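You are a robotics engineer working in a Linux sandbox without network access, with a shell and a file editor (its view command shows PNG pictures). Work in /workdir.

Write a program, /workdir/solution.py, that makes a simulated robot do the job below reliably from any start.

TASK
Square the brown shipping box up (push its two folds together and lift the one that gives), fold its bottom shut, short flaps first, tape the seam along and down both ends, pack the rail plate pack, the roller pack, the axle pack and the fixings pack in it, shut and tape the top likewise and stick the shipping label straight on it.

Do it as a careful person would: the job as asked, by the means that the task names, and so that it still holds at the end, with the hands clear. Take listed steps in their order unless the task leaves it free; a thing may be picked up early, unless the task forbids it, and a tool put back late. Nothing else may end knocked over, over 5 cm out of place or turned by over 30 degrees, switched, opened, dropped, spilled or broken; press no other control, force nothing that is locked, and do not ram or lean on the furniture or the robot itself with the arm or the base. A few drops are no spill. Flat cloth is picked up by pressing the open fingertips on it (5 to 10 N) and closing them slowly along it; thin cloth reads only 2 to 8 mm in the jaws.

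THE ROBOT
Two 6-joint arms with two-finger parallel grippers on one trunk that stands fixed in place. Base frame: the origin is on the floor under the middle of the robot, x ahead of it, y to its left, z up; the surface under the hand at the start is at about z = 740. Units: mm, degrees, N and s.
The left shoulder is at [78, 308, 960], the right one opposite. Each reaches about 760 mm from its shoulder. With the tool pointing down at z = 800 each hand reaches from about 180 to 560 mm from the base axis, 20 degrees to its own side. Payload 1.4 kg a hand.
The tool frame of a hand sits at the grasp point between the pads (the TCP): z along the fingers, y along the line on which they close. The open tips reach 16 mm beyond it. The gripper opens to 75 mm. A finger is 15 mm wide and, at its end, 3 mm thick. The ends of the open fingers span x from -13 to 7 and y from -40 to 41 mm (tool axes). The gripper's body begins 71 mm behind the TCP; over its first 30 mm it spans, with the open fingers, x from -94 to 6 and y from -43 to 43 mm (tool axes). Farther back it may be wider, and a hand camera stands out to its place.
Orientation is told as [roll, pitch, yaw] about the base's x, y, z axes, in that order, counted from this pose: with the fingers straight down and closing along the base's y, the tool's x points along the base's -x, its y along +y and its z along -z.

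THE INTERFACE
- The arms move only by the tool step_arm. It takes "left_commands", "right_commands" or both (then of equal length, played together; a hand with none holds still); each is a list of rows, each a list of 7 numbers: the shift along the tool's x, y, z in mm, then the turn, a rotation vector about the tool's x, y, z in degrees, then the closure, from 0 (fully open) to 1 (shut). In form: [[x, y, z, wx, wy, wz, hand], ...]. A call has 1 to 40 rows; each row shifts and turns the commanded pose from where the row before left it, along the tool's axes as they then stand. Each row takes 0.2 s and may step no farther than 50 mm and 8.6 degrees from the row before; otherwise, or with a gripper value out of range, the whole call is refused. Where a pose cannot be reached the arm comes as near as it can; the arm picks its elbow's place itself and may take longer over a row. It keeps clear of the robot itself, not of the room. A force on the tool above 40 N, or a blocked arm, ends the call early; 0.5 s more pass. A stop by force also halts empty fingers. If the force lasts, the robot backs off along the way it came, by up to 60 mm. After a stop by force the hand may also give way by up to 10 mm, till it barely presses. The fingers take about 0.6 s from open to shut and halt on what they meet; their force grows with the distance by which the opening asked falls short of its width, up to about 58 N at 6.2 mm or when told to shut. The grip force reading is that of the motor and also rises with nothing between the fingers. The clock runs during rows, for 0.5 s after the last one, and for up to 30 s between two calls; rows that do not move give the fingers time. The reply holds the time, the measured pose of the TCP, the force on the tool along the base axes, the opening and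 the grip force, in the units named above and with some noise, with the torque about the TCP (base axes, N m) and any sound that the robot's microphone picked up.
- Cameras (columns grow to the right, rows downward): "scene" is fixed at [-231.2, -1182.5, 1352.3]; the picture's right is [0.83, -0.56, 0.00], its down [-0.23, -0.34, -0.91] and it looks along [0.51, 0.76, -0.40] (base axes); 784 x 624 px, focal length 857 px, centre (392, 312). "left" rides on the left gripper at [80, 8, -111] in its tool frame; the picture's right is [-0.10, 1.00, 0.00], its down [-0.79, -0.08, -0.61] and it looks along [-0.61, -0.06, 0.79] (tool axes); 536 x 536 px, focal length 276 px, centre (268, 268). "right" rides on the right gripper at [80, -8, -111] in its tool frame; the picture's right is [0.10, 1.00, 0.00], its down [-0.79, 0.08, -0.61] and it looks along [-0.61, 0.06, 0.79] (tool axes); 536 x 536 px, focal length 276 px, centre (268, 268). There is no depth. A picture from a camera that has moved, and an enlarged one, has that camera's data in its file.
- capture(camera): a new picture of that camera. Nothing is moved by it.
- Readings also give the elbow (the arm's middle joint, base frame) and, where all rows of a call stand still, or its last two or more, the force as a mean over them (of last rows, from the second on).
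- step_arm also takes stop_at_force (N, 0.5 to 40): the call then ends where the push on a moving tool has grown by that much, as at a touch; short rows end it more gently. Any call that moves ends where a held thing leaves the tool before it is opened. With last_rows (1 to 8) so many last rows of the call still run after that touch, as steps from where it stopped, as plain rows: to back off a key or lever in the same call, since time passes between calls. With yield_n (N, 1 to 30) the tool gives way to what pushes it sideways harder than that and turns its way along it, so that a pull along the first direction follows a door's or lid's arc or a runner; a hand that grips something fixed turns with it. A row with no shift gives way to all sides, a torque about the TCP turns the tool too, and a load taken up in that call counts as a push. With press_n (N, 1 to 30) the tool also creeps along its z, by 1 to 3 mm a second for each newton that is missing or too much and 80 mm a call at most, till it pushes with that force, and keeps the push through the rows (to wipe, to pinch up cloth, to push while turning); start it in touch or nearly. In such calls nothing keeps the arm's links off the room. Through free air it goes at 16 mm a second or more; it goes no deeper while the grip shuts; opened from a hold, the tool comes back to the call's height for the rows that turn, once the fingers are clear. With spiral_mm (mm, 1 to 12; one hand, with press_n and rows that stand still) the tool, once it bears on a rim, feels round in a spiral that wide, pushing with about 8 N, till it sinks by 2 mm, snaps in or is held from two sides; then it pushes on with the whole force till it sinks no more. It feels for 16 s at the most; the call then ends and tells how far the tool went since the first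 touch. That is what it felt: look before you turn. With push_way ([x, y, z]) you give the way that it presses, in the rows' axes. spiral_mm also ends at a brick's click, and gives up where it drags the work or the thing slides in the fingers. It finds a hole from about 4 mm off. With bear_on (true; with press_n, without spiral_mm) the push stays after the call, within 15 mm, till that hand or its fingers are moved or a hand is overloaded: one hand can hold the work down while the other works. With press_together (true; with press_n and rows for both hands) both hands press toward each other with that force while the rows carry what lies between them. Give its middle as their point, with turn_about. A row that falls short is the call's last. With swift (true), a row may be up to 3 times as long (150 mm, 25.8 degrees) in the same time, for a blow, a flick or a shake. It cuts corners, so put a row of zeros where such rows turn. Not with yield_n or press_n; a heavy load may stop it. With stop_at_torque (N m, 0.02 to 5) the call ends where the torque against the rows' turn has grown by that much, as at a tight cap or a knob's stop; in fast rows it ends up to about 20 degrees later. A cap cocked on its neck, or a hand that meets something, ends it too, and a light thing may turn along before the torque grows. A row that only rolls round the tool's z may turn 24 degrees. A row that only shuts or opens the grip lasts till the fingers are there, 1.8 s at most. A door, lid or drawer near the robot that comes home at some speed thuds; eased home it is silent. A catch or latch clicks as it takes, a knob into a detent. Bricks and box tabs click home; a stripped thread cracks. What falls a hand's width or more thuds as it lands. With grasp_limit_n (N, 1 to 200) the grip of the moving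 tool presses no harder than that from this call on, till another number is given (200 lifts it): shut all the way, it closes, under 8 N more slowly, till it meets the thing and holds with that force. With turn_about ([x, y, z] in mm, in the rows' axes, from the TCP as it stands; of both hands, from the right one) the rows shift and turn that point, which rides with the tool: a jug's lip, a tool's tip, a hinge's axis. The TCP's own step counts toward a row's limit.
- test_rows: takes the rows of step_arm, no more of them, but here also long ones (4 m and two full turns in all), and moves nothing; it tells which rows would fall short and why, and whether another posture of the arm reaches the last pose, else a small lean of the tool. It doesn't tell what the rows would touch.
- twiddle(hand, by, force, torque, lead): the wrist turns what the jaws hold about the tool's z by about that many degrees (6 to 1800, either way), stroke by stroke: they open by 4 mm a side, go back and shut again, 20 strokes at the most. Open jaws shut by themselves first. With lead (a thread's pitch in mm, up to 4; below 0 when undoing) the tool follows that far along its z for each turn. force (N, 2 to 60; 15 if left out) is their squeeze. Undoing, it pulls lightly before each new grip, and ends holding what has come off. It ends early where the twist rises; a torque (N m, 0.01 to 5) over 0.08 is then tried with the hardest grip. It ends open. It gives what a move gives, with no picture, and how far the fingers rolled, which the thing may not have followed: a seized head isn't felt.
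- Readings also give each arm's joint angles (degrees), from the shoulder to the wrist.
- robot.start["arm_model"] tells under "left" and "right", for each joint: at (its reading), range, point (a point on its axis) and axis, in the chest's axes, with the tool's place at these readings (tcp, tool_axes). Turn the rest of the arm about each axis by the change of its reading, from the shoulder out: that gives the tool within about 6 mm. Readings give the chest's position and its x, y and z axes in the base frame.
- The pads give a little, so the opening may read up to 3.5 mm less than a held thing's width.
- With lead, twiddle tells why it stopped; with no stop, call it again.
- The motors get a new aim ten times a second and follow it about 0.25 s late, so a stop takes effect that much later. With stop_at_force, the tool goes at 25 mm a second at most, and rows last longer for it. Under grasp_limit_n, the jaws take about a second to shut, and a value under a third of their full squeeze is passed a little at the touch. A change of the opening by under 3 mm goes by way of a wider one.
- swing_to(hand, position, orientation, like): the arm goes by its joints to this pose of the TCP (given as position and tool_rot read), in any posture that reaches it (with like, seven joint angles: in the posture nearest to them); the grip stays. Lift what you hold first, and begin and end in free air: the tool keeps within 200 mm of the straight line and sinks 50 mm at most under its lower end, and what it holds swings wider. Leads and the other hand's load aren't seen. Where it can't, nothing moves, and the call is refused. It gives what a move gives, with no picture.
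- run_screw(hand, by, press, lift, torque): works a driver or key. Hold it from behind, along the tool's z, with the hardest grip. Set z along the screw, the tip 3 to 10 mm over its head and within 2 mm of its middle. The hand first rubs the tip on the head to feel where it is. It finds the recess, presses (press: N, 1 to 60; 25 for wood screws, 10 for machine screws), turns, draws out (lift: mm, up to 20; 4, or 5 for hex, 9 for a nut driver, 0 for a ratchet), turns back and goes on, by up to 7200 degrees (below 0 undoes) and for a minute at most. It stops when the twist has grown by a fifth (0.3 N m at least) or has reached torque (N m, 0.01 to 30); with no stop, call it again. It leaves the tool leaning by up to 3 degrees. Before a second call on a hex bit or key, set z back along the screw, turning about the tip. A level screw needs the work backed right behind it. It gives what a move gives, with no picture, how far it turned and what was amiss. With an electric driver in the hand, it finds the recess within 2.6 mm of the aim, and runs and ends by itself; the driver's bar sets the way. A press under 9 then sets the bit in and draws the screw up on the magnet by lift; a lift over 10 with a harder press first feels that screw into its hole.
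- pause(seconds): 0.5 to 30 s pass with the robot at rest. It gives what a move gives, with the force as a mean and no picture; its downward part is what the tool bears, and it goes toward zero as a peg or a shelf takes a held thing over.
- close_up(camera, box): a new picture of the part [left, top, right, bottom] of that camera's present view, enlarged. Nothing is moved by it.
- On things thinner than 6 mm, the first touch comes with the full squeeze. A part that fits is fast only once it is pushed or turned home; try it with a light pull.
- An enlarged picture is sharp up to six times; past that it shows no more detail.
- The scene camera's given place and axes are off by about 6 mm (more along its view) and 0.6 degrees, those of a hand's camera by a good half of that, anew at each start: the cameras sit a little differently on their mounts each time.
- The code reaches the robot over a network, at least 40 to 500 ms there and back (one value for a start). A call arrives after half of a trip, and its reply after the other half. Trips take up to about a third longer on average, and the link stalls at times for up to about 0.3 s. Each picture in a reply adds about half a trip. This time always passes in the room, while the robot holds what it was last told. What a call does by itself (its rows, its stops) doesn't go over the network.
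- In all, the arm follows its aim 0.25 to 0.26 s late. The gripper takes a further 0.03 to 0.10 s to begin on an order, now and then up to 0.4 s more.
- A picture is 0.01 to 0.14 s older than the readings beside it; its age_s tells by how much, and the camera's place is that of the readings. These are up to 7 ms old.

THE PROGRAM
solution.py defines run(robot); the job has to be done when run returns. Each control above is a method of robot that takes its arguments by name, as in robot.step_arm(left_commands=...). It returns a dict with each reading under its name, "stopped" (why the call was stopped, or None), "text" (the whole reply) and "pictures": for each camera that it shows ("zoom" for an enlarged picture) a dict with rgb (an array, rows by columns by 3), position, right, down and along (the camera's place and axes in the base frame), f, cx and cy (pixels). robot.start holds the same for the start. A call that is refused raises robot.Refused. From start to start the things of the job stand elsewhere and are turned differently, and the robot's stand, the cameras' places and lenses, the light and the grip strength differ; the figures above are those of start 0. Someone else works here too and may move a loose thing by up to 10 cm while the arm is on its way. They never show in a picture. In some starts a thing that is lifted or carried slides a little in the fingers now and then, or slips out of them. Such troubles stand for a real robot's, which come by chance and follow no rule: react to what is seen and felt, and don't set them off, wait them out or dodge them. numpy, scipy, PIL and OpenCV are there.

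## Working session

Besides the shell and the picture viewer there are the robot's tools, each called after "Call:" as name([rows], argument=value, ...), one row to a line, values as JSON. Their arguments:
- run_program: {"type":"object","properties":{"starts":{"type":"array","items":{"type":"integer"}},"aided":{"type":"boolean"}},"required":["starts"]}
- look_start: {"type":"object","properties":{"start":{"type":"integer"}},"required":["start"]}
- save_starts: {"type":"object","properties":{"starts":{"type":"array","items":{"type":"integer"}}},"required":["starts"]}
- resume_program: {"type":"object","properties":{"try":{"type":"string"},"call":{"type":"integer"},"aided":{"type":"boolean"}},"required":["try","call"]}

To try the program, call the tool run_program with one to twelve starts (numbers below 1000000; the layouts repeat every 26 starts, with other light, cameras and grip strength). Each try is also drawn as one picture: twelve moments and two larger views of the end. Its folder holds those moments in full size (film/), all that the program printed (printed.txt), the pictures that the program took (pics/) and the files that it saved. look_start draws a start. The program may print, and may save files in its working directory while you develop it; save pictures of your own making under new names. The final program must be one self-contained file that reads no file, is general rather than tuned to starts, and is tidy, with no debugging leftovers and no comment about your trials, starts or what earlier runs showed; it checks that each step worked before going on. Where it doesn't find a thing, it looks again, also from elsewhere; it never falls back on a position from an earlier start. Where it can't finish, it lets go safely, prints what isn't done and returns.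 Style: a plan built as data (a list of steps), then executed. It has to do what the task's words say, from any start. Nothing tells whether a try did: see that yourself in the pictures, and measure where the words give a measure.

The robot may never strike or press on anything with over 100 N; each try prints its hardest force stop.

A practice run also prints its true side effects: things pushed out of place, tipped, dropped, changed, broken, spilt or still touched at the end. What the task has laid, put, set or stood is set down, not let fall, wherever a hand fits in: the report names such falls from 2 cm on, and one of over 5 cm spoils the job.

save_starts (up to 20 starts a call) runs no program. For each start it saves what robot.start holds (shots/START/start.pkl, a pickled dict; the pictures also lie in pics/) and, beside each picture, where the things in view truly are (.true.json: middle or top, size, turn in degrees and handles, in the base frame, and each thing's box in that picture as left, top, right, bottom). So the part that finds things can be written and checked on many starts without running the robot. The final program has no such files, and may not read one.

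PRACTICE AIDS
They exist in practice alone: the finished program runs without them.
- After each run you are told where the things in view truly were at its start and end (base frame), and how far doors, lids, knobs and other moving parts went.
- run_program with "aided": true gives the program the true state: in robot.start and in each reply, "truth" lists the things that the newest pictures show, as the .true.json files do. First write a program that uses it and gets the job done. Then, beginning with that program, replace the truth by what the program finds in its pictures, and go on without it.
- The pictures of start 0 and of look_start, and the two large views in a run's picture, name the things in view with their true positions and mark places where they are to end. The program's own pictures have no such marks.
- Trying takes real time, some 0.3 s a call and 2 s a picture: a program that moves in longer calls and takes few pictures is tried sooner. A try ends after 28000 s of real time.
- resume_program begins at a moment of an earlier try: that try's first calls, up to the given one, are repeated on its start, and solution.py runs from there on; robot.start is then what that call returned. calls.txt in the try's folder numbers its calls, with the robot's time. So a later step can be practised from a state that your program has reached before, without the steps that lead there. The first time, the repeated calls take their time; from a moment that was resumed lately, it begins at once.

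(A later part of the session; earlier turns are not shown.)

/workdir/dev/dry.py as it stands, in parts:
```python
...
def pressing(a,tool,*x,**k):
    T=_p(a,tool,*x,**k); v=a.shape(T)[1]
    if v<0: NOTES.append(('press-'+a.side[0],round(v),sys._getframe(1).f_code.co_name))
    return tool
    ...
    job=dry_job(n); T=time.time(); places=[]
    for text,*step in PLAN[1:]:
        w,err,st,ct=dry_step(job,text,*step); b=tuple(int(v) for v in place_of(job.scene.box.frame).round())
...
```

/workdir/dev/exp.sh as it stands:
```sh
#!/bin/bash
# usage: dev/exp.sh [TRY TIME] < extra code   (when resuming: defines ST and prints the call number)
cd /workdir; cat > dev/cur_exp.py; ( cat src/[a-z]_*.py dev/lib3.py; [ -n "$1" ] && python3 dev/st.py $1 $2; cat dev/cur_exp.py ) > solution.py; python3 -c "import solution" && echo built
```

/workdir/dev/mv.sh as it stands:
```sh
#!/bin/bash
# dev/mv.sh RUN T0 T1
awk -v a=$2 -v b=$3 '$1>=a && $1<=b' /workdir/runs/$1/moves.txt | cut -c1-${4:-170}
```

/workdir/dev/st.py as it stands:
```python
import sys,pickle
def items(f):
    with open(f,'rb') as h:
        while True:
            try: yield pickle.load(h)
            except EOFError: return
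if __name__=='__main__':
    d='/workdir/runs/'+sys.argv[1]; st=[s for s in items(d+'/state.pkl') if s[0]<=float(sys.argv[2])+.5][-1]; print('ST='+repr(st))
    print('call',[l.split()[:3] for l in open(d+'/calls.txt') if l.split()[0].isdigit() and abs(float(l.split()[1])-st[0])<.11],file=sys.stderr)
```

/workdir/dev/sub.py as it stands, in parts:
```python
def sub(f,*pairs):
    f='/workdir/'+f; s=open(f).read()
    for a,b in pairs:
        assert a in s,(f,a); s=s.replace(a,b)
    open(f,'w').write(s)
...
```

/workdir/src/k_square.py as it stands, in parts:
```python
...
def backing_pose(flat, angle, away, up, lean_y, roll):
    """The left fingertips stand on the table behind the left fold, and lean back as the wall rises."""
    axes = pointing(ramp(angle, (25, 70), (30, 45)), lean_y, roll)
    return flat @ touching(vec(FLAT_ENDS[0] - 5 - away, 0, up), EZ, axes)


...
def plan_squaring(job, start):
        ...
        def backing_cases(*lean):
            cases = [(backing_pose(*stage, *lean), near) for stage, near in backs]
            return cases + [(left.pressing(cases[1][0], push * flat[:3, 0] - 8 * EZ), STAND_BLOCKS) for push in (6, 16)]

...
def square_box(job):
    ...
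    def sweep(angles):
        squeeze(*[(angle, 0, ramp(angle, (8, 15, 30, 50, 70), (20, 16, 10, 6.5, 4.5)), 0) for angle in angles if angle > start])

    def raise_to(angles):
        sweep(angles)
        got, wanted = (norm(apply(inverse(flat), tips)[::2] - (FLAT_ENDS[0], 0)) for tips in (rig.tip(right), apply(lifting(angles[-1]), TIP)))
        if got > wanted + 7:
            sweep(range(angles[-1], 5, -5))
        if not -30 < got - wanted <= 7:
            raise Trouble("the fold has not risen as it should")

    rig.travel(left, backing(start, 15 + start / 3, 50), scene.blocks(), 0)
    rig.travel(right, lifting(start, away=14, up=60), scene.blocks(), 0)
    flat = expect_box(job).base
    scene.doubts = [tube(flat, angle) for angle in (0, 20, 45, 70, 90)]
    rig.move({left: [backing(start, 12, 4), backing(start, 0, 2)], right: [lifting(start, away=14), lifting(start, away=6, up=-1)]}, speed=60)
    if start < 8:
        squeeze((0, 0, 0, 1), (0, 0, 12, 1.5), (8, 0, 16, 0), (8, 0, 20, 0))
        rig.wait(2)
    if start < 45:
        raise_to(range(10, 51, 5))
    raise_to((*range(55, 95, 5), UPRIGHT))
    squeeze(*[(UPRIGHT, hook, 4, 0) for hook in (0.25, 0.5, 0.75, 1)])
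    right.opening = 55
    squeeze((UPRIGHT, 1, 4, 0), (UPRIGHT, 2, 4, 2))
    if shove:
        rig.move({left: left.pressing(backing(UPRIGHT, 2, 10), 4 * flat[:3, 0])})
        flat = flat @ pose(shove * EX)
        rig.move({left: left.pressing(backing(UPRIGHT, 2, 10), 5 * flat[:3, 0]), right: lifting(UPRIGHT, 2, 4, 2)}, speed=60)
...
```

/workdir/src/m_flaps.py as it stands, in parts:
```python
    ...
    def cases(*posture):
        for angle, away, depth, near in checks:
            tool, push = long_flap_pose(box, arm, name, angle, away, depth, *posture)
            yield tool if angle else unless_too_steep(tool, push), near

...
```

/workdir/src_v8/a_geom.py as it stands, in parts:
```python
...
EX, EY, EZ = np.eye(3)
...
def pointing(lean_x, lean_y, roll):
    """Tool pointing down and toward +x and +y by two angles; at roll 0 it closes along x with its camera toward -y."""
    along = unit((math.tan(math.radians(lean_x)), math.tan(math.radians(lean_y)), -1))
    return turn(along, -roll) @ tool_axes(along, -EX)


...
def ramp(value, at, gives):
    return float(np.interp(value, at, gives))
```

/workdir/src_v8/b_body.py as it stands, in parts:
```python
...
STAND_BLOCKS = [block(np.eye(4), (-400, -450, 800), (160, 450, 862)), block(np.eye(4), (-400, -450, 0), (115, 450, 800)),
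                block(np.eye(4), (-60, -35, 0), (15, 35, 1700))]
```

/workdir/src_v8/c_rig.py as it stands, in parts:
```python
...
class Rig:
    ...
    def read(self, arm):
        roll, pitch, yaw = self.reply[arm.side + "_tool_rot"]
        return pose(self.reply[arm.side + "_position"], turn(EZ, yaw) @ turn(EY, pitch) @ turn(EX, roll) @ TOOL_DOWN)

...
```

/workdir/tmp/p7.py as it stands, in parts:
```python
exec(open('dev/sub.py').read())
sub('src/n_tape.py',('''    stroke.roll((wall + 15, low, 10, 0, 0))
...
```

Call:
run_program(starts=[71,60,90], aided=true)

```text
start 71: the program ran to its end; ended at 257 s after 139 calls; force stops 0; side effects: none; picture: runs/068_start71/film.png
truly, at the start (base frame, mm): brown shipping box middle [495.0, -165.0, 742.0], turned -90.0 degrees; rail plate pack middle [466.0, 56.0, 754.0], turned -139.0 degrees; brown shipping box inside top [450.0, -165.0, 828.0], turned -90.0 degrees; roller pack middle [584.0, 218.0, 755.0], turned 150.0 degrees; axle pack middle [428.0, 258.0, 751.0], turned 18.0 degrees; fixings pack middle [353.0, 27.0, 757.0], turned -92.0 degrees; shipping label middle [670.0, 70.0, 815.0], turned -90.0 degrees; brown shipping box left bottom flap middle [405.0, -130.0, 749.0], turned to 0.0 degrees (shut 90.0, open 0.0); brown shipping box front bottom flap middle [401.0, -165.0, 742.0], turned to 0.0 degrees (shut 90.0, open 0.0); brown shipping box left wall middle [495.0, -130.0, 749.0], turned to 2.0 degrees (shut 90.0, open 0.0); brown shipping box back bottom flap middle [401.0, -335.0, 752.0], turned to 0.0 degrees (shut 90.0, open 0.0); brown shipping box right bottom flap middle [405.0, -370.0, 745.0], turned to -0.0 degrees (shut 90.0, open 0.0); brown shipping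 box back wall middle [495.0, -335.0, 752.0], turned to 178.0 degrees (shut 90.0, open 0.0); brown shipping box left top flap middle [585.0, -130.0, 749.0], turned to 0.0 degrees (shut 90.0, open 0.0); brown shipping box front top flap middle [589.0, -165.0, 742.0], turned to 0.0 degrees (shut 90.0, open 0.0); brown shipping box right wall middle [495.0, -370.0, 745.0], turned to 2.0 degrees (shut 90.0, open 0.0)
truly, at the end (base frame, mm): brown shipping box middle [492.0, -139.0, 742.0], turned -89.0 degrees; rail plate pack middle [419.0, 377.0, 754.0], turned -168.0 degrees; brown shipping box inside top [447.0, -139.0, 828.0], turned -89.0 degrees; roller pack middle [584.0, 218.0, 755.0], turned 150.0 degrees; axle pack middle [428.0, 258.0, 751.0], turned 18.0 degrees; fixings pack middle [544.0, 390.0, 757.0], turned 11.0 degrees; shipping label middle [670.0, 70.0, 815.0], turned -90.0 degrees; brown shipping box left wall middle [491.0, -104.0, 749.0], turned to 2.0 degrees (shut 90.0, open 0.0); brown shipping box right wall middle [494.0, -344.0, 745.0], turned to 2.0 degrees (shut 90.0, open 0.0); brown shipping box left bottom flap middle [401.0, -104.0, 749.0], turned to 0.1 degrees (shut 90.0, open 0.0); red tape gun middle [519.0, -591.0, 769.0], turned 10.0 degrees; brown shipping box left top flap middle [581.0, -103.0, 749.0], turned to 0.0 degrees (shut 90.0, open 0.0); brown shipping box right bottom flap middle [404.0, -345.0, 745.0], turned to 0.0 degrees (shut 90.0, open 0.0); brown shipping box back wall middle [493.0, -309.0, 752.0], turned to 178.0 degrees (shut 90.0, open 0.0); brown shipping box right top flap middle [584.0, -343.0, 745.0], turned to 0.1 degrees (shut 90.0, open 0.0); brown shipping box front bottom flap middle [398.0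, -140.0, 742.0], turned to 0.1 degrees (shut 90.0, open 0.0)
truly, parts that move: brown shipping box left bottom flap turns from 90 (shut) to 0 (open) degrees: 0 at the start, 0 to 0.1 on the way, 0.1 at the end; brown shipping box front bottom flap turns from 90 (shut) to 0 (open) degrees: 0 at the start, 0 to 0.1 on the way, 0.1 at the end; brown shipping box left wall turns from 90 (shut) to 0 (open) degrees: 2 at the start, 2 to 14.8 on the way, 2 at the end; brown shipping box back bottom flap turns from 90 (shut) to 0 (open) degrees: 0 at the start, 0 to 0.2 on the way, 0.2 at the end; brown shipping box right bottom flap turns from 90 (shut) to 0 (open) degrees: -0 at the start, -0 to -0 on the way, 0 at the end; brown shipping box back wall turns from 90 (shut) to 0 (open) degrees: 178 at the start, 165.2 to 178 on the way, 178 at the end; brown shipping box left top flap turns from 90 (shut) to 0 (open) degrees: 0 at the start, 0 to 0.1 on the way, 0 at the end; brown shipping box front top flap turns from 90 (shut) to 0 (open) degrees: 0 at the start, 0 to 0 on the way, 0 at the end

start 60: the program ran to its end; ended at 294 s after 137 calls; force stops 0; side effects: none; picture: runs/068_start60/film.png
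truly, at the start (base frame, mm): rail plate pack middle [313.0, 127.0, 754.0], turned 159.0 degrees; brown shipping box inside top [360.0, -248.0, 828.0], turned -83.0 degrees; roller pack middle [460.0, 74.0, 755.0], turned -85.0 degrees; axle pack middle [342.0, -18.0, 751.0], turned 143.0 degrees; fixings pack middle [447.0, 243.0, 757.0], turned 100.0 degrees; shipping label middle [559.0, 5.0, 815.0], turned -98.0 degrees; brown shipping box left bottom flap middle [311.0, -218.0, 749.0], turned to 0.0 degrees (shut 90.0, open 0.0); brown shipping box front bottom flap middle [311.0, -254.0, 742.0], turned to 0.0 degrees (shut 90.0, open 0.0); brown shipping box left wall middle [400.0, -208.0, 749.0], turned to 2.0 degrees (shut 90.0, open 0.0); brown shipping box left top flap middle [490.0, -198.0, 749.0], turned to 0.0 degrees (shut 90.0, open 0.0); brown shipping box back bottom flap middle [330.0, -422.0, 752.0], turned to 0.0 degrees (shut 90.0, open 0.0); brown shipping box front top flap middle [498.0, -232.0, 742.0], turned to 0.0 degrees (shut 90.0, open 0.0); brown shipping box back wall middle [424.0, -412.0, 752.0], turned to 178.0 degrees (shut 90.0, open 0.0); brown shipping box right bottom flap middle [338.0, -457.0, 745.0], turned to -0.0 degrees (shut 90.0, open 0.0); brown shipping box right wall middle [428.0, -447.0, 745.0], turned to 2.0 degrees (shut 90.0, open 0.0); brown shipping box back top flap middle [517.0, -401.0, 752.0], turned to 0.0 degrees (shut 90.0, open 0.0)
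truly, at the end (base frame, mm): brown shipping box middle [403.0, -214.0, 742.0], turned -84.0 degrees; rail plate pack middle [374.0, 349.0, 754.0], turned -171.0 degrees; brown shipping box inside top [359.0, -219.0, 828.0], turned -84.0 degrees; roller pack middle [344.0, 264.0, 755.0], turned -8.0 degrees; axle pack middle [499.0, 348.0, 751.0], turned -174.0 degrees; fixings pack middle [447.0, 243.0, 757.0], turned 100.0 degrees; shipping label middle [559.0, 5.0, 815.0], turned -98.0 degrees; brown shipping box left wall middle [400.0, -179.0, 749.0], turned to 2.0 degrees (shut 90.0, open 0.0); brown shipping box right wall middle [423.0, -419.0, 745.0], turned to 2.0 degrees (shut 90.0, open 0.0); brown shipping box left bottom flap middle [310.0, -188.0, 749.0], turned to 0.0 degrees (shut 90.0, open 0.0); brown shipping box right bottom flap middle [334.0, -427.0, 745.0], turned to -0.0 degrees (shut 90.0, open 0.0); brown shipping box back wall middle [420.0, -383.0, 752.0], turned to 178.0 degrees (shut 90.0, open 0.0); brown shipping box left top flap middle [489.0, -171.0, 749.0], turned to 0.0 degrees (shut 90.0, open 0.0); brown shipping box right top flap middle [513.0, -410.0, 745.0], turned to -0.0 degrees (shut 90.0, open 0.0); red tape gun middle [463.0, -674.0, 769.0], turned -14.0 degrees; brown shipping box back bottom flap middle [326.0, -393.0, 752.0], turned to 0.0 degrees (shut 90.0, open 0.0)
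truly, parts that move: brown shipping box left bottom flap turns from 90 (shut) to 0 (open) degrees: 0 at the start, 0 to 0 on the way, 0 at the end; brown shipping box front bottom flap turns from 90 (shut) to 0 (open) degrees: 0 at the start, 0 to 0 on the way, 0 at the end; brown shipping box left wall turns from 90 (shut) to 0 (open) degrees: 2 at the start, 2 to 16 on the way, 2 at the end; brown shipping box left top flap turns from 90 (shut) to 0 (open) degrees: 0 at the start, 0 to 0 on the way, 0 at the end; brown shipping box back bottom flap turns from 90 (shut) to 0 (open) degrees: 0 at the start, 0 to 0 on the way, 0 at the end; brown shipping box front top flap turns from 90 (shut) to 0 (open) degrees: 0 at the start, 0 to 0 on the way, 0 at the end; brown shipping box back wall turns from 90 (shut) to 0 (open) degrees: 178 at the start, 164 to 178 on the way, 178 at the end; brown shipping box right bottom flap turns from 90 (shut) to 0 (open) degrees: -0 at the start, -0 to -0 on the way, -0 at the end

start 90: the program ran to its end; ended at 238 s after 135 calls; force stops 0; side effects: none; picture: runs/068_start90/film.png
truly, at the start (base frame, mm): rail plate pack middle [352.0, 151.0, 754.0], turned -126.0 degrees; brown shipping box inside top [408.0, -290.0, 828.0], turned -84.0 degrees; roller pack middle [374.0, -76.0, 755.0], turned -114.0 degrees; axle pack middle [467.0, 166.0, 751.0], turned 61.0 degrees; fixings pack middle [565.0, 219.0, 757.0], turned 138.0 degrees; shipping label middle [509.0, 27.0, 815.0], turned -92.0 degrees; brown shipping box left bottom flap middle [359.0, -260.0, 749.0], turned to 0.0 degrees (shut 90.0, open 0.0); brown shipping box front bottom flap middle [359.0, -295.0, 742.0], turned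 to 0.0 degrees (shut 90.0, open 0.0); brown shipping box left wall middle [449.0, -251.0, 749.0], turned to 2.0 degrees (shut 90.0, open 0.0); brown shipping box left top flap middle [538.0, -242.0, 749.0], turned to 0.0 degrees (shut 90.0, open 0.0); brown shipping box back bottom flap middle [376.0, -464.0, 752.0], turned to 0.0 degrees (shut 90.0, open 0.0); brown shipping box front top flap middle [546.0, -276.0, 742.0], turned to 0.0 degrees (shut 90.0, open 0.0); brown shipping box back wall middle [470.0, -455.0, 752.0], turned to 178.0 degrees (shut 90.0, open 0.0); brown shipping box right bottom flap middle [384.0, -499.0, 745.0], turned to -0.0 degrees (shut 90.0, open 0.0); brown shipping box right wall middle [473.0, -490.0, 745.0], turned to 2.0 degrees (shut 90.0, open 0.0); brown shipping box back top flap middle [563.0, -445.0, 752.0], turned to 0.0 degrees (shut 90.0, open 0.0)
truly, at the end (base frame, mm): brown shipping box middle [453.0, -253.0, 742.0], turned -85.0 degrees; rail plate pack middle [393.0, 335.0, 754.0], turned -174.0 degrees; brown shipping box inside top [409.0, -258.0, 828.0], turned -85.0 degrees; roller pack middle [392.0, 266.0, 755.0], turned -6.0 degrees; axle pack middle [519.0, 349.0, 751.0], turned 6.0 degrees; fixings pack middle [565.0, 219.0, 757.0], turned 138.0 degrees; shipping label middle [509.0, 27.0, 815.0], turned -92.0 degrees; brown shipping box left wall middle [450.0, -218.0, 749.0], turned to 2.0 degrees (shut 90.0, open 0.0); brown shipping box right wall middle [472.0, -458.0, 745.0], turned to 2.0 degrees (shut 90.0, open 0.0); red tape gun middle [537.0, -677.0, 769.0], turned 1.0 degrees; brown shipping box left bottom flap middle [360.0, -227.0, 749.0], turned to 0.0 degrees (shut 90.0, open 0.0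); brown shipping box right bottom flap middle [382.0, -466.0, 745.0], turned to -0.0 degrees (shut 90.0, open 0.0); brown shipping box left top flap middle [539.0, -210.0, 749.0], turned to 0.0 degrees (shut 90.0, open 0.0); brown shipping box back wall middle [469.0, -423.0, 752.0], turned to 178.0 degrees (shut 90.0, open 0.0); brown shipping box right top flap middle [561.0, -449.0, 745.0], turned to -0.0 degrees (shut 90.0, open 0.0); brown shipping box front bottom flap middle [360.0, -262.0, 742.0], turned to 0.0 degrees (shut 90.0, open 0.0)
truly, parts that move: brown shipping box left bottom flap turns from 90 (shut) to 0 (open) degrees: 0 at the start, 0 to 0 on the way, 0 at the end; brown shipping box front bottom flap turns from 90 (shut) to 0 (open) degrees: 0 at the start, 0 to 0 on the way, 0 at the end; brown shipping box left wall turns from 90 (shut) to 0 (open) degrees: 2 at the start, 2 to 15.8 on the way, 2 at the end; brown shipping box left top flap turns from 90 (shut) to 0 (open) degrees: 0 at the start, 0 to 0 on the way, 0 at the end; brown shipping box back bottom flap turns from 90 (shut) to 0 (open) degrees: 0 at the start, 0 to 0 on the way, 0 at the end; brown shipping box front top flap turns from 90 (shut) to 0 (open) degrees: 0 at the start, 0 to 0 on the way, 0 at the end; brown shipping box back wall turns from 90 (shut) to 0 (open) degrees: 178 at the start, 164.2 to 178 on the way, 178 at the end; brown shipping box right bottom flap turns from 90 (shut) to 0 (open) degrees: -0 at the start, -0 to -0 on the way, -0 at the end
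```

```bash
cd /workdir && grep -h '!!' runs/068_start*/log.txt | cut -c1-260
```

```text
226 !! trial base:W15/15,15 z2.7
246 !! trial base:W15/15,14 z3.0
267 !! trial base:W16/15,14 z3.0
287 !! trial base:W15/15,15 z3.0
138 !! Trouble: the fixings pack has turned in the fingers @clear_work_place>set_pack_aside>check_pack_in_hand
181 !! trial base:W2/16,13 z3.0 l18:W2/14,14 z-0.8 l44:W13/15,14 z3.6
200 !! ptext time: 200.3
202 !! trial base:W2/17,14 z3.1 P:W2/19,15 z3.0 lead88 after:W2/21,16 z3.0
231 !! trial base:W2/16,15 z3.5 r7:W2/15,16 z3.5 r-10:W2/13,15 z3.5 l18:W2/15,16 z3.5 l44:W14/13,15 z3.5
252 !! trial base:W2/16,14 z3.5 l18:W2/15,14 z3.8 l44:W14/16,14 z3.6
187 !! trial base:W15/15,13 z3.3
202 !! trial base:W15/12,14 z3.5
218 !! trial base:W15/14,15 z3.3
233 !! trial base:W15/14,15 z3.8
```

```bash
cd /workdir && dev/mv.sh 067_start60 465 545 170; grep -l "40 N" runs/06[1367]_start*/log.txt | while read f; do echo $f; grep "40 N" $f | cut -c1-200; done
```

```text
466 square_bo L -127,-2,6 F-1,-2,-1 R 304,1,2 F1,1,1 | b0/0/0/0 t0/0/?/?
470 squeeze L -122,-3,4 F-16,-1,8 R 280,7,28 F17,1,0 | 411,-287,760,-84
476 squeeze L -127,-2,2 F-8,-1,5 R 260,11,125 F9,-1,3 | 412,-274,808,-83
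479 squeeze L -125,-3,4 F-15,-1,8 R 276,13,40 F13,1,1 | 414,-283,766,-83
479 !! Trouble: the fold has not risen as it should @square_box>raise_to
479 == let_go (752)
482 let_go L -211,-3,4 F1,2,-1 R 195,12,40 F2,1,0 | 413,-286,747,-83
485 travel L -553,3,344 F0,0,-1 | b?/0/0/0 t?/0/0/0
488 travel R 135,-89,354 F1,0,0 | b0/0/0/0 t?/0/0/?
488 == look_again (763)
488   box 3 T0 417,-285,-83 s88 0,0,0,0 err 3,0,0 q0.11/2.4 W2 b0/0/0/0 t?/0/0/?
488 == see_gun (769)
488   gun 3 582,-755,-14 err -3,2,0 q0.97/2.1
488 == see_pack rail plate (772)
488   pack 3 rail 380,352,9 err 3,2,0 q0.07/12.6
488 == see_pack roller (776)
488   pack 3 roll 349,266,-8 err 3,0,0 q0.29/5.3
488 == see_pack axle (778)
488   pack 3 axle 506,352,7 err 5,2,1 q0.21/5.1
488 == see_pack fixings (781)
488   pack 3 fixi 453,245,-80 err 5,0,0 q0.88/2.1
488 == square_box (782)
506 travel L -227,0,53 F0,0,1 | b0/?/0/0 t0/?/0/0
509 travel R 221,-1,63 F0,0,0 | b0/0/0/? t0/0/0/?
509   box 3 T0 413,-287,-83 s88 0,0,0,0 err 0,-1,0 q0.95/1.3 W2 b0/0/0/? t0/0/0/?
514 square_bo L -127,-3,5 F-2,-3,1 R 302,-1,1 F1,1,2 | b0/0/0/0 t0/0/?/?
516 squeeze L -123,-3,3 F0,0,1 R 300,0,2 F1,0,-1 
516 !! Trouble: stopped in row 6 (left hand): the force on the tool passed its limit at 40 N (the readings are from after the stop); the commanded pose is now the measure
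516 == let_go (817)
518 let_go L -208,-3,2 F-1,0,-1 R 213,0,2 F0,-1,0 
522 travel L -546,15,343 F0,1,0 | b?/0/0/0 t?/0/0/0
526 travel R 139,-95,355 F0,-1,-1 | b0/0/0/0 t?/0/0/?
527 == look_again (828)
527   box 3 T0 417,-284,-83 s88 0,0,0,0 err 4,2,0 q0.09/2.4 W2 b0/0/0/0 t?/0/0/?
527 == see_gun (833)
527   gun 3 584,-754,-14 err -1,3,0 q0.95/2.1
527 == see_pack rail plate (835)
527   pack 3 rail 380,352,9 err 3,1,0 q0.10/11.5
527 == see_pack roller (837)
527   pack 3 roll 349,266,-9 err 3,0,-1 q0.31/5.2
527 == see_pack axle (840)
527   pack 3 axle 506,352,7 err 5,1,1 q0.24/4.9
527 == see_pack fixings (843)
527   pack 3 fixi 453,245,-80 err 5,-1,0 q0.89/2.1
527 == square_box (844)
544 travel L -228,3,55 F-1,0,0 | b0/?/0/0 t0/?/0/0
runs/061_start47/log.txt
177 !! Trouble: stopped in row 7 (left hand): the force on the tool passed its limit at 40 N (the readings are from after the stop); the commanded pose is now the measured one @square_box>squeeze>move
runs/067_start60/log.txt
516 !! Trouble: stopped in row 6 (left hand): the force on the tool passed its limit at 40 N (the readings are from after the stop); the commanded pose is now the measured one @square_box>squeeze>move
```

```bash
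cd /workdir && python3 - <<'EOF'
exec(open('dev/sub.py').read())
sub('src/k_square.py',('''    """The left fingertips stand on the table behind the left fold, and lean back as the wall rises."""
    axes = pointing(ramp(angle, (25, 70), (30, 45)), lean_y, roll)''','''    """The left fingertips stand on the table behind the left fold; they lean back as the walls rise, to push at the crease itself."""
    axes = pointing(ramp(angle, (8, 12), (30, 44.5)), lean_y, roll)'''),
('''[(left.pressing(cases[1][0], push * flat[:3, 0] - 8 * EZ), STAND_BLOCKS) for push in (6, 16)]''',
 '''[(left.pressing(tool, push * flat[:3, 0] - 8 * EZ), STAND_BLOCKS) for tool, _ in cases[:2] for push in (6, 16)]'''),
('''(8, 0, 16, 0), (8, 0, 20, 0))
''','''(8, 0, 16, 0), *[(angle, 0, 19, 0) for angle in range(8, 13)])
'''),
('''ramp(angle, (8, 15, 30, 50, 70), (20, 16, 10, 6.5, 4.5))''','''ramp(angle, (12, 18, 30, 50, 70), (19, 15, 10, 6.5, 4.5))'''),
('''raise_to(range(10, 51, 5))''','''raise_to(range(15, 51, 5))'''),
('''sweep(range(angles[-1], 5, -5))''','''sweep(range(angles[-1], 10, -5))'''))
EOF
cat dev/dry.py | head -80; cat src/m_flaps.py
```

```text
# kinematic dry run of the whole plan with perfect sight: python3 dev/dry.py LAYOUT...
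exec(open('/workdir/dev/scan.py').read())
import traceback,os
_p=Arm.pressing; NOTES=[]
def pressing(a,tool,*x,**k):
    T=_p(a,tool,*x,**k); v=a.shape(T)[1]
    if v<0: NOTES.append(('press-'+a.side[0],round(v),sys._getframe(1).f_code.co_name))
    return tool
Arm.pressing=pressing; Arm.against_load=lambda a,t,g:t
_b=best_posture
def best_posture(*a,**k):
    Arm.pressing=_p
    try: return _b(*a,**k)
    finally: Arm.pressing=pressing
def choose(arm,*a,**k):
    p,r=best_posture(arm,*a,**k)
    if sys._getframe(1).f_code.co_name=='plan_bracing' and arm.side=='left': print('   brace',round(r),p.round())
    if r<2: NOTES.append(('choose-'+arm.side[0],round(r),sys._getframe(1).f_code.co_name))
    return p
class Mock:
    class Refused(Exception): pass
    def __init__(s):
        s.r=dict(text='',stopped=None,time=0.); s.A={k:Arm(k) for k in SIDES}; s.T={k:s.A[k].read_pose(lookout(s.A[k])) for k in SIDES}; s.job=None
        for k in SIDES: s.r.update({k+'_width':0,k+'_finger_force':0,k+'_wrist_force':[0,0,0]})
    def step_arm(s,left_commands=None,right_commands=None,**kw):
        g=s.job.rig; f=sys._getframe(2); tag=f.f_code.co_name+':%d'%f.f_lineno*0
        while f.f_code.co_name in('travel','settle','jaws','grip','roll'): f=f.f_back
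        tag=f.f_code.co_name
        for i in range(len(left_commands or right_commands)):
            s.r['time']+=.2
            for k,rows in (('left',left_commands),('right',right_commands)):
                if rows: r=rows[i]; s.T[k]=s.T[k]@small_pose(r[:6]); s.r[k+'_width']=75*(1-r[6])
            if i%2: continue
            sh={A.side:A.shape(A.true_pose(s.T[A.side])) for A in g.arms}
            bl=s.job.scene.blocks(*[A.load.name for A in g.arms],'label','box' if tag in('carry_box','square_box','bend','push_long_flap','fold_long_flap','squeeze') else '')
            for k,v in (('reach-l',sh['left'][1]),('reach-r',sh['right'][1]),('arms',between(sh['left'][0][:ARM_COUNT],sh['right'][0])),*[('hit-'+k[0],clearances(sh[k][0][FINGER_COUNT:ARM_COUNT],bl).min()) for k in SIDES],
                        *[('load-'+k[0],clearances(sh[k][0],s.job.scene.fixtures()).min()) for k in SIDES]):
                if v<0: NOTES.append((k,round(v),tag))
        s.r['time']+=.7
        return s.pause(0)
    def pause(s,seconds):
        s.r['time']+=seconds
        for k in SIDES:
            s.r[k+'_position']=list(s.T[k][:3,3]); s.r[k+'_tool_rot']=list(Rotation.from_matrix(s.T[k][:3,:3]@TOOL_DOWN).as_euler('xyz',degrees=True))
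        return dict(s.r)
see_pack=lambda job,name,*a,**k:job.scene.packs[name]
see_gun=lambda job,*a,**k:job.scene.gun
PLAN=[s for s in PLAN if s[1] not in(centre_in_box,check_label)]
_d=swing_handle_in
def swing_handle_in(job): _d(job); print('  swing'); job.scene.gun=job.scene.gun@pose((-100,50,0),turn(EZ,-25))@pose((100,-50,0))
expect_gun=check_pack_in_hand=check_gun_in_hand=check_label=lambda *a:None
see_box=lambda job,*a,**k:job.scene.box
seek=lambda job,*a,**k:job.scene.feeder
taped=fit_on_table=lambda *a,**k:True
views=lambda *a:[[]]
_fs=fold_short_flaps
def _both(job): spread_long_flaps(job); _fs(job)
PLAN=[(s[0],_both) if s[1] is _fs and "top" in s[0] else s for s in PLAN]
label_in_fingers=lambda job: job.rig.at(job.rig.left)@inverse(job.rig.left.load.grip)@pose(114*EX)
_g=Rig.grip
def grip(g,arm,f):
    _g(g,arm,f); l=sys._getframe(1).f_locals; arm.opening=l.get('width',22 if 'side' not in l else 2)-2; return arm.opening
Rig.grip=grip
_r=Stroke.roll
def roll(s,*st,**k):
    p=_r(s,*st,**k)
    return p-(10*(p[2]>s.scene.box.top+8 and p[0]>130),0,5*(p[0]<-145))
Stroke.roll=roll
_s=open('/workdir/dev/lib3.py').read(); exec(_s[_s.index('def explain'):_s.index("@hook(Rig,'travel')")]); I=lambda v: ','.join('%d' % round(x) for x in v)
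_t=Rig.travel
def travel(g,arm,goal,blocks,*a):
    try: _t(g,arm,goal,blocks,*a)
    except Trouble as t: raise Trouble('no way '+explain(g,arm,goal,blocks))
Rig.travel=travel
def dry_job(n):
    m=Mock(); job=m.job=NS(rig=Rig(m),scene=layout(n).scene,eyes=NS(shoot=lambda *a:0,look=lambda *a:0),manages=lambda *a:True); return job
def dry_step(job,text,f,*a):
    NOTES.clear(); t=time.time(); t0=job.rig.reply['time']; err=''
    try: f(job,*a)
    except Trouble as e: err='TROUBLE %s @%s'%(e,[x.name for x in traceback.extract_tb(e.__traceback__)][-3:])
# ---------------------------------------------------------------- folding the flaps

FINGER_EDGES = [(vec(x, 3 * side, 16), vec(slope_x, slope_y * side, -1))
                for x, slope_x, slope_y in ((7, 0, 0.32), (-8, -0.6, 0.2)) for side in (1, -1)]
# Two leans and a roll, as a long flap begins to fold and as it ends; with other rolls its edge would catch in the fingers' hollow.
LONG_POSTURES = {"far": [(15, 39, 55), (-15, -4, 25), (-70, -42, -15), (20, 34, 50), (0, 11, 30), (-35, -12, 15)],
                 "near": [(-10, 10, 35), (10, 28, 45), (-115, -75, -48), (15, 25, 45), (20, 35, 45), (-10, 20, 50)]}
BRACE_POSTURES = {"far": [(15, 39, 60), (-25, -8, 20), (-70, -30, 15)], "near": [(-10, 15, 50), (40, 52, 65), (-90, 0, 90)]}
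BRACE_DEPTHS = {"far": 22.0, "near": 14.0}


def divider(box, at=0.0, above=0.0):
    """An imagined wall across the top of the box that keeps two hands apart."""
    return block(box.frame, (at - 3, -200, box.top + above), (at + 3, 200, box.top + 200))


def on_flap(rig, box, arm, name):
    """How far a flap is folded, to judge by the fingertips on it, and how far they are from its crease."""
    out, _, up = apply(inverse(box.flap(name, 0)), rig.tip(arm))
    return heading((up, -out)) + heading((math.hypot(out, up), 7)), math.hypot(out, up)


def spread_long_flaps(job):
    """Bends both long flaps outward, against each other, so that the short ones can pass between them."""
    rig, box = job.rig, job.scene.box

    def inside(arm, out, up, force, *lean):
        tool = box.frame @ tip_at((18 * arm.outward, -out * arm.outward, box.top + up), pointing(*arm.outward * vec(*lean)))
        return arm.pressing(tool, -force * arm.outward * box.frame[:3, 1])

    blocks, leans = job.scene.blocks("box") + box.blocks(far=-15, near=-15) + [divider(box)], {}
    for arm in rig.arms:
        leans[arm] = choose(arm, lambda *lean: [(inside(arm, *stage, 0, *lean), blocks) for stage in ((52, 105), (52, 62), (100, 58))], [(-50, -35, -20), (-20, 0, 10), (60, 88, 110)])
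        rig.travel(arm, inside(arm, 52, 105, 0, *leans[arm]), job.scene.blocks(), 0)
    for stages in ([(52, 62, 0), (82, 62, 0), (100, 58, 3.5)], [(70, 62, 0), (60, 110, 0)]):
        rig.move({arm: [inside(arm, *stage, *leans[arm]) for stage in stages] for arm in rig.arms}, speed=60, rest=6)


def short_flap_pose(box, arm, angle, away, early, late, lean_y, roll, aside):
    flap = box.flap(arm.side, angle)
    axes = box.frame[:3, :3] @ pointing(-arm.outward * ramp(angle, (0, 120), (early, late)), lean_y, roll * arm.outward)
    return touching(apply(flap, (CARD + away, aside, ramp(angle, (0, 60, 140), (58, 62, 70)))), flap[:3, 0], axes)


def fold_short_flaps(job):
    """Bends both short flaps deep into the box, against each other, so that they come to rest level."""
    rig, box = job.rig, job.scene.box
    blocks, postures = job.scene.blocks("box") + [divider(box)], {}
    for arm in rig.arms:
        checks = [(angle, away, blocks + box.blocks(**{arm.side: angle})) for angle, away in ((140, 0), (90, 0), (0, 0), (0, 35))]
        postures[arm] = choose(arm, lambda *posture: [(short_flap_pose(box, arm, angle, away, *posture), near) for angle, away, near in checks],
                               [(30, 40, 55), (18, 26, 36), (-8, 5, 20), (45, 85, 100), (-25, 0, 25)])
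        rig.travel(arm, short_flap_pose(box, arm, 0, 35, *postures[arm]), job.scene.blocks(), 0)
    box = expect_box(job)

    def bend(stages):
        rig.move({arm: [arm.pressing(short_flap_pose(box, arm, angle, away, *postures[arm]), -force * box.flap(arm.side, angle)[:3, 0])
                        for angle, away, force in stages] for arm in rig.arms}, rest=1)

    def reached():
        return min(on_flap(rig, box, arm, arm.side)[0] for arm in rig.arms)

    bend([(angle, 0, angle * 0.06) for angle in range(0, 41, 10)])
    if reached() < 15:
        bend([(0, 0, 0), (0, 35, 0)])
        spread_long_flaps(job)
        raise Trouble("a short flap is held back")
    bend([(angle, 0, ramp(angle, (90, 110), (2.4, 3.5))) for angle in range(50, 141, 10)])
    bend([(140, 0, 6)])
    rig.wait(12)
    deepest = reached()
    bend([(120, 0, 0), (100, 0, 0), (80, 0, 0), (60, 0, 0), (40, 40, 0)])
    box.upper.update(left=SHORT_REST, right=SHORT_REST)
    box.skew = 0.0
    see_box(job)
    if deepest < 120:
        raise Trouble("a short flap has not gone down far enough")


def long_flap_pose(box, arm, name, angle, away, depth, *posture):
    """The pose in which the side of the fingers bears on a long flap's edge, and the way in which they push it."""
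    early, late = np.reshape(posture, (2, 3))
    lean_x, lean_y, roll = early + ramp(angle, (15, 90), (0, 1)) * (late - early * (1, 1, 0))
    axes = box.frame[:3, :3] @ pointing(-arm.outward * lean_x, lean_y, roll)
    wall, flap = box.flap(name, 0)[:3, :3], box.flap(name, angle)
    slope = max(angle, *(heading((wall.T @ axes @ way)[::-2] * (1, -1)) for _, way in FINGER_EDGES))
    normal = wall @ vec(cos(slope), 0, sin(slope))
    corner = min((corner for corner, _ in FINGER_EDGES), key=lambda corner: normal @ axes @ corner)
    edge = apply(flap, (CARD, 0, FLAP)) - 20 * box.frame[:3, 0]
    return tip_at(edge + wall @ vec(sin(slope), 0, -cos(slope)) * depth + away * normal, axes, corner), -normal


def unless_too_steep(tool, push):
    """Sinks a pose, so that it will not be chosen, if the fingers would ride up over an upright edge in it."""
    excess = max(0.0, -push[2] - sin(32))
    return shifted(tool, -EZ * (200 * excess + 20 * (excess > 0)))


def plan_long_flap(job, arm, name):
    box, blocks = job.scene.box, job.scene.blocks("box")
    checks = [(angle, away, depth, blocks + box.blocks(**{name: angle}))
              for angle, away, depth in ((0, 0, 20), (90, 0, 20), (0, 25, 20), (15, 0, 36), (50, 0, 20))]

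    def cases(*posture):
        for angle, away, depth, near in checks:
            tool, push = long_flap_pose(box, arm, name, angle, away, depth, *posture)
            yield tool if angle else unless_too_steep(tool, push), near

    posture = choose(arm, cases, LONG_POSTURES[name], tries=200)
    return lambda angle, away=0, depth=20: long_flap_pose(job.scene.box, arm, name, angle, away, depth, *posture)


def plan_bracing(job, arm, wall, others):
    """As for a long flap, but with the fingers on the upper edge of the wall under it."""

    def bracing(away, *lean):
        tool, push = long_flap_pose(job.scene.box, arm, wall, 0, away, BRACE_DEPTHS[wall], *lean, *lean)
        return shifted(tool, -FLAP * EZ), push

    blocks = job.scene.blocks()
    posture = choose(arm, lambda *lean: [(unless_too_steep(*bracing(away, *lean)), blocks, others) for away in (0, 30)], BRACE_POSTURES[wall])
    return lambda away: bracing(away, *posture)


def push_long_flap(job, arm, name, way, rest, toward):
    """Folds a long flap with no more force than it takes. The other hand meets that force, and feels where the box is."""
    rig, box = job.rig, job.scene.box
    other, frame, force, angle = rig.other(arm), box.frame, 3.5, ramp(box.upper[name], (10, 50), (0, 40))
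    depth = 20 + angle / 6
    rig.move({arm: [way(angle, 15, depth)[0], way(angle, 0, depth)[0]], other: rest}, speed=70, rest=1)
    for _ in range(20):
        push = way(min(angle + 6, 90))[1] * force
        rig.move({arm: arm.pressing(way(min(angle + ramp(force, (7, 10), (12, 5)), 92), 0, depth)[0], push),
                  other: other.pressing(rest, toward * norm(level(push)) / norm(level(toward)))}, speed=70, rest=1)
        box.frame = shifted(frame, frame[:3, 1] * (toward @ (rig.tip(other) - apply(rest, TIP))) / (toward @ frame[:3, 1]))
        before, (angle, radius) = angle, on_flap(rig, box, arm, name)
        force = min(16.0 if angle - before < 22 else 4.5, max(2.5, force + ramp(angle - before, (2, 10, 14, 22), (1.8, 0, 0, -1.8))))
        depth = max(12.0, depth - max(0.0, 56 - radius) / 2)
        if not 36 < radius < FLAP or angle > 105:
            break
        if angle > 84:
            return
    rig.move({arm: [rig.at(arm), shifted(rig.at(arm), (TABLE + box.top + FLAP + 10 - rig.tip(arm)[2]) * EZ)], other: rest})
    raise Trouble("the %s flap does not fold" % name)


def fold_long_flap(job, name):
    """One hand folds a long flap and holds it down till its crease has set, while the other backs the opposite wall."""
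    rig, scene = job.rig, job.scene
    arm, other, wall = (*rig.arms, "near") if name == "far" else (*rig.arms[::-1], "far")
    way = plan_long_flap(job, arm, name)
    bracing = plan_bracing(job, other, wall, np.vstack([arm.shape(way(angle)[0], 0)[0] for angle in (0, 50, 90)]))
    rig.travel(other, bracing(30)[0], scene.blocks(), 0)
    rig.travel(arm, way(0, 25)[0], scene.blocks(), 0)
    box = expect_box(job)
    push_long_flap(job, arm, name, way, *bracing(0))
    rig.move({arm: arm.pressing(way(90, 0, 22)[0], -10 * EZ), other: bracing(0)[0]})
    rig.wait(15)
    rig.move({arm: [way(angle, away, 22)[0] for angle, away in ((70, 0), (50, 0), (45, 30))], other: bracing(30)[0]}, rest=2)
    scene.doubts = [box.moved(box.frame)]
    box.upper[name] = LONG_REST
    if see_box(job).upper[name] < 40:
        raise Trouble("the %s flap springs back too far" % name)
```

```bash
cd /workdir && tail -22 dev/dry.py; sed 's/for text,\*step in PLAN/for text,*step in PLAN[:4]/; s/in PLAN\[1:\]/in PLAN[1:4]/' dev/dry.py > tmp/dry4.py; (python3 tmp/dry4.py 12 20 8 6 0 > tmp/d1.txt 2>&1 &) ; python3 tmp/dry4.py 23 21 3 9 7; sleep 10; cat tmp/d1.txt
```

```text
def travel(g,arm,goal,blocks,*a):
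    try: _t(g,arm,goal,blocks,*a)
    except Trouble as t: raise Trouble('no way '+explain(g,arm,goal,blocks))
Rig.travel=travel
def dry_job(n):
    m=Mock(); job=m.job=NS(rig=Rig(m),scene=layout(n).scene,eyes=NS(shoot=lambda *a:0,look=lambda *a:0),manages=lambda *a:True); return job
def dry_step(job,text,f,*a):
    NOTES.clear(); t=time.time(); t0=job.rig.reply['time']; err=''
    try: f(job,*a)
    except Trouble as e: err='TROUBLE %s @%s'%(e,[x.name for x in traceback.extract_tb(e.__traceback__)][-3:])
    w={}
    for k,v,tag in NOTES: w[k+'@'+tag]=min(v,w.get(k+'@'+tag,99))
    return w,err,job.rig.reply['time']-t0,time.time()-t
if __name__=='__main__' and 'dry' in sys.argv[0]:
  for n in map(int,sys.argv[1:]):
    job=dry_job(n); T=time.time(); places=[]
    for text,*step in PLAN[1:]:
        w,err,st,ct=dry_step(job,text,*step); b=tuple(int(v) for v in place_of(job.scene.box.frame).round())
        if b not in places[-1:]: places.append(b)
        if w or err or os.environ.get('V'): print(' ',n,text[:24],w,err,*(['%d+%ds'%(st,ct)] if os.environ.get('V') else []))
        if err: break
    print(n,'sim %d cpu %d'%(job.rig.reply['time'],time.time()-T),*places,flush=True)
23 sim 185 cpu 30 (381, -341, -83) (372, -274, -83) (350, -20, -92)
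  21 square the box up {'press-r@lifting': -12} 
21 sim 129 cpu 17 (522, -202, -63) (484, -129, -63) (401, -20, -92)
3 sim 135 cpu 25 (392, -254, -63) (403, -275, -63) (335, -20, -92)
9 sim 155 cpu 24 (418, -288, -99) (419, -281, -99) (365, -20, -92)
7 sim 160 cpu 30 (400, -300, -69) (382, -252, -69) (365, -20, -92)
  12 square the box up {'hit-l@square_box': -1, 'load-l@square_box': -1} 
12 sim 155 cpu 19 (458, -370, -84) (450, -288, -84) (335, -20, -92)
  20 square the box up {'press-r@lifting': -13, 'reach-r@square_box': 0} 
20 sim 174 cpu 24 (511, -280, -90) (511, -318, -90) (401, -20, -92)
8 sim 152 cpu 32 (415, -325, -84) (409, -273, -84) (365, -20, -92)
6 sim 155 cpu 25 (492, -304, -90) (492, -252, -90) (397, -20, -92)
0 sim 148 cpu 24 (470, -319, -62) (431, -247, -62) (365, -20, -92)
```

```bash
cd /workdir && echo | dev/exp.sh && cp -r src src_v9
```

```text
built
```

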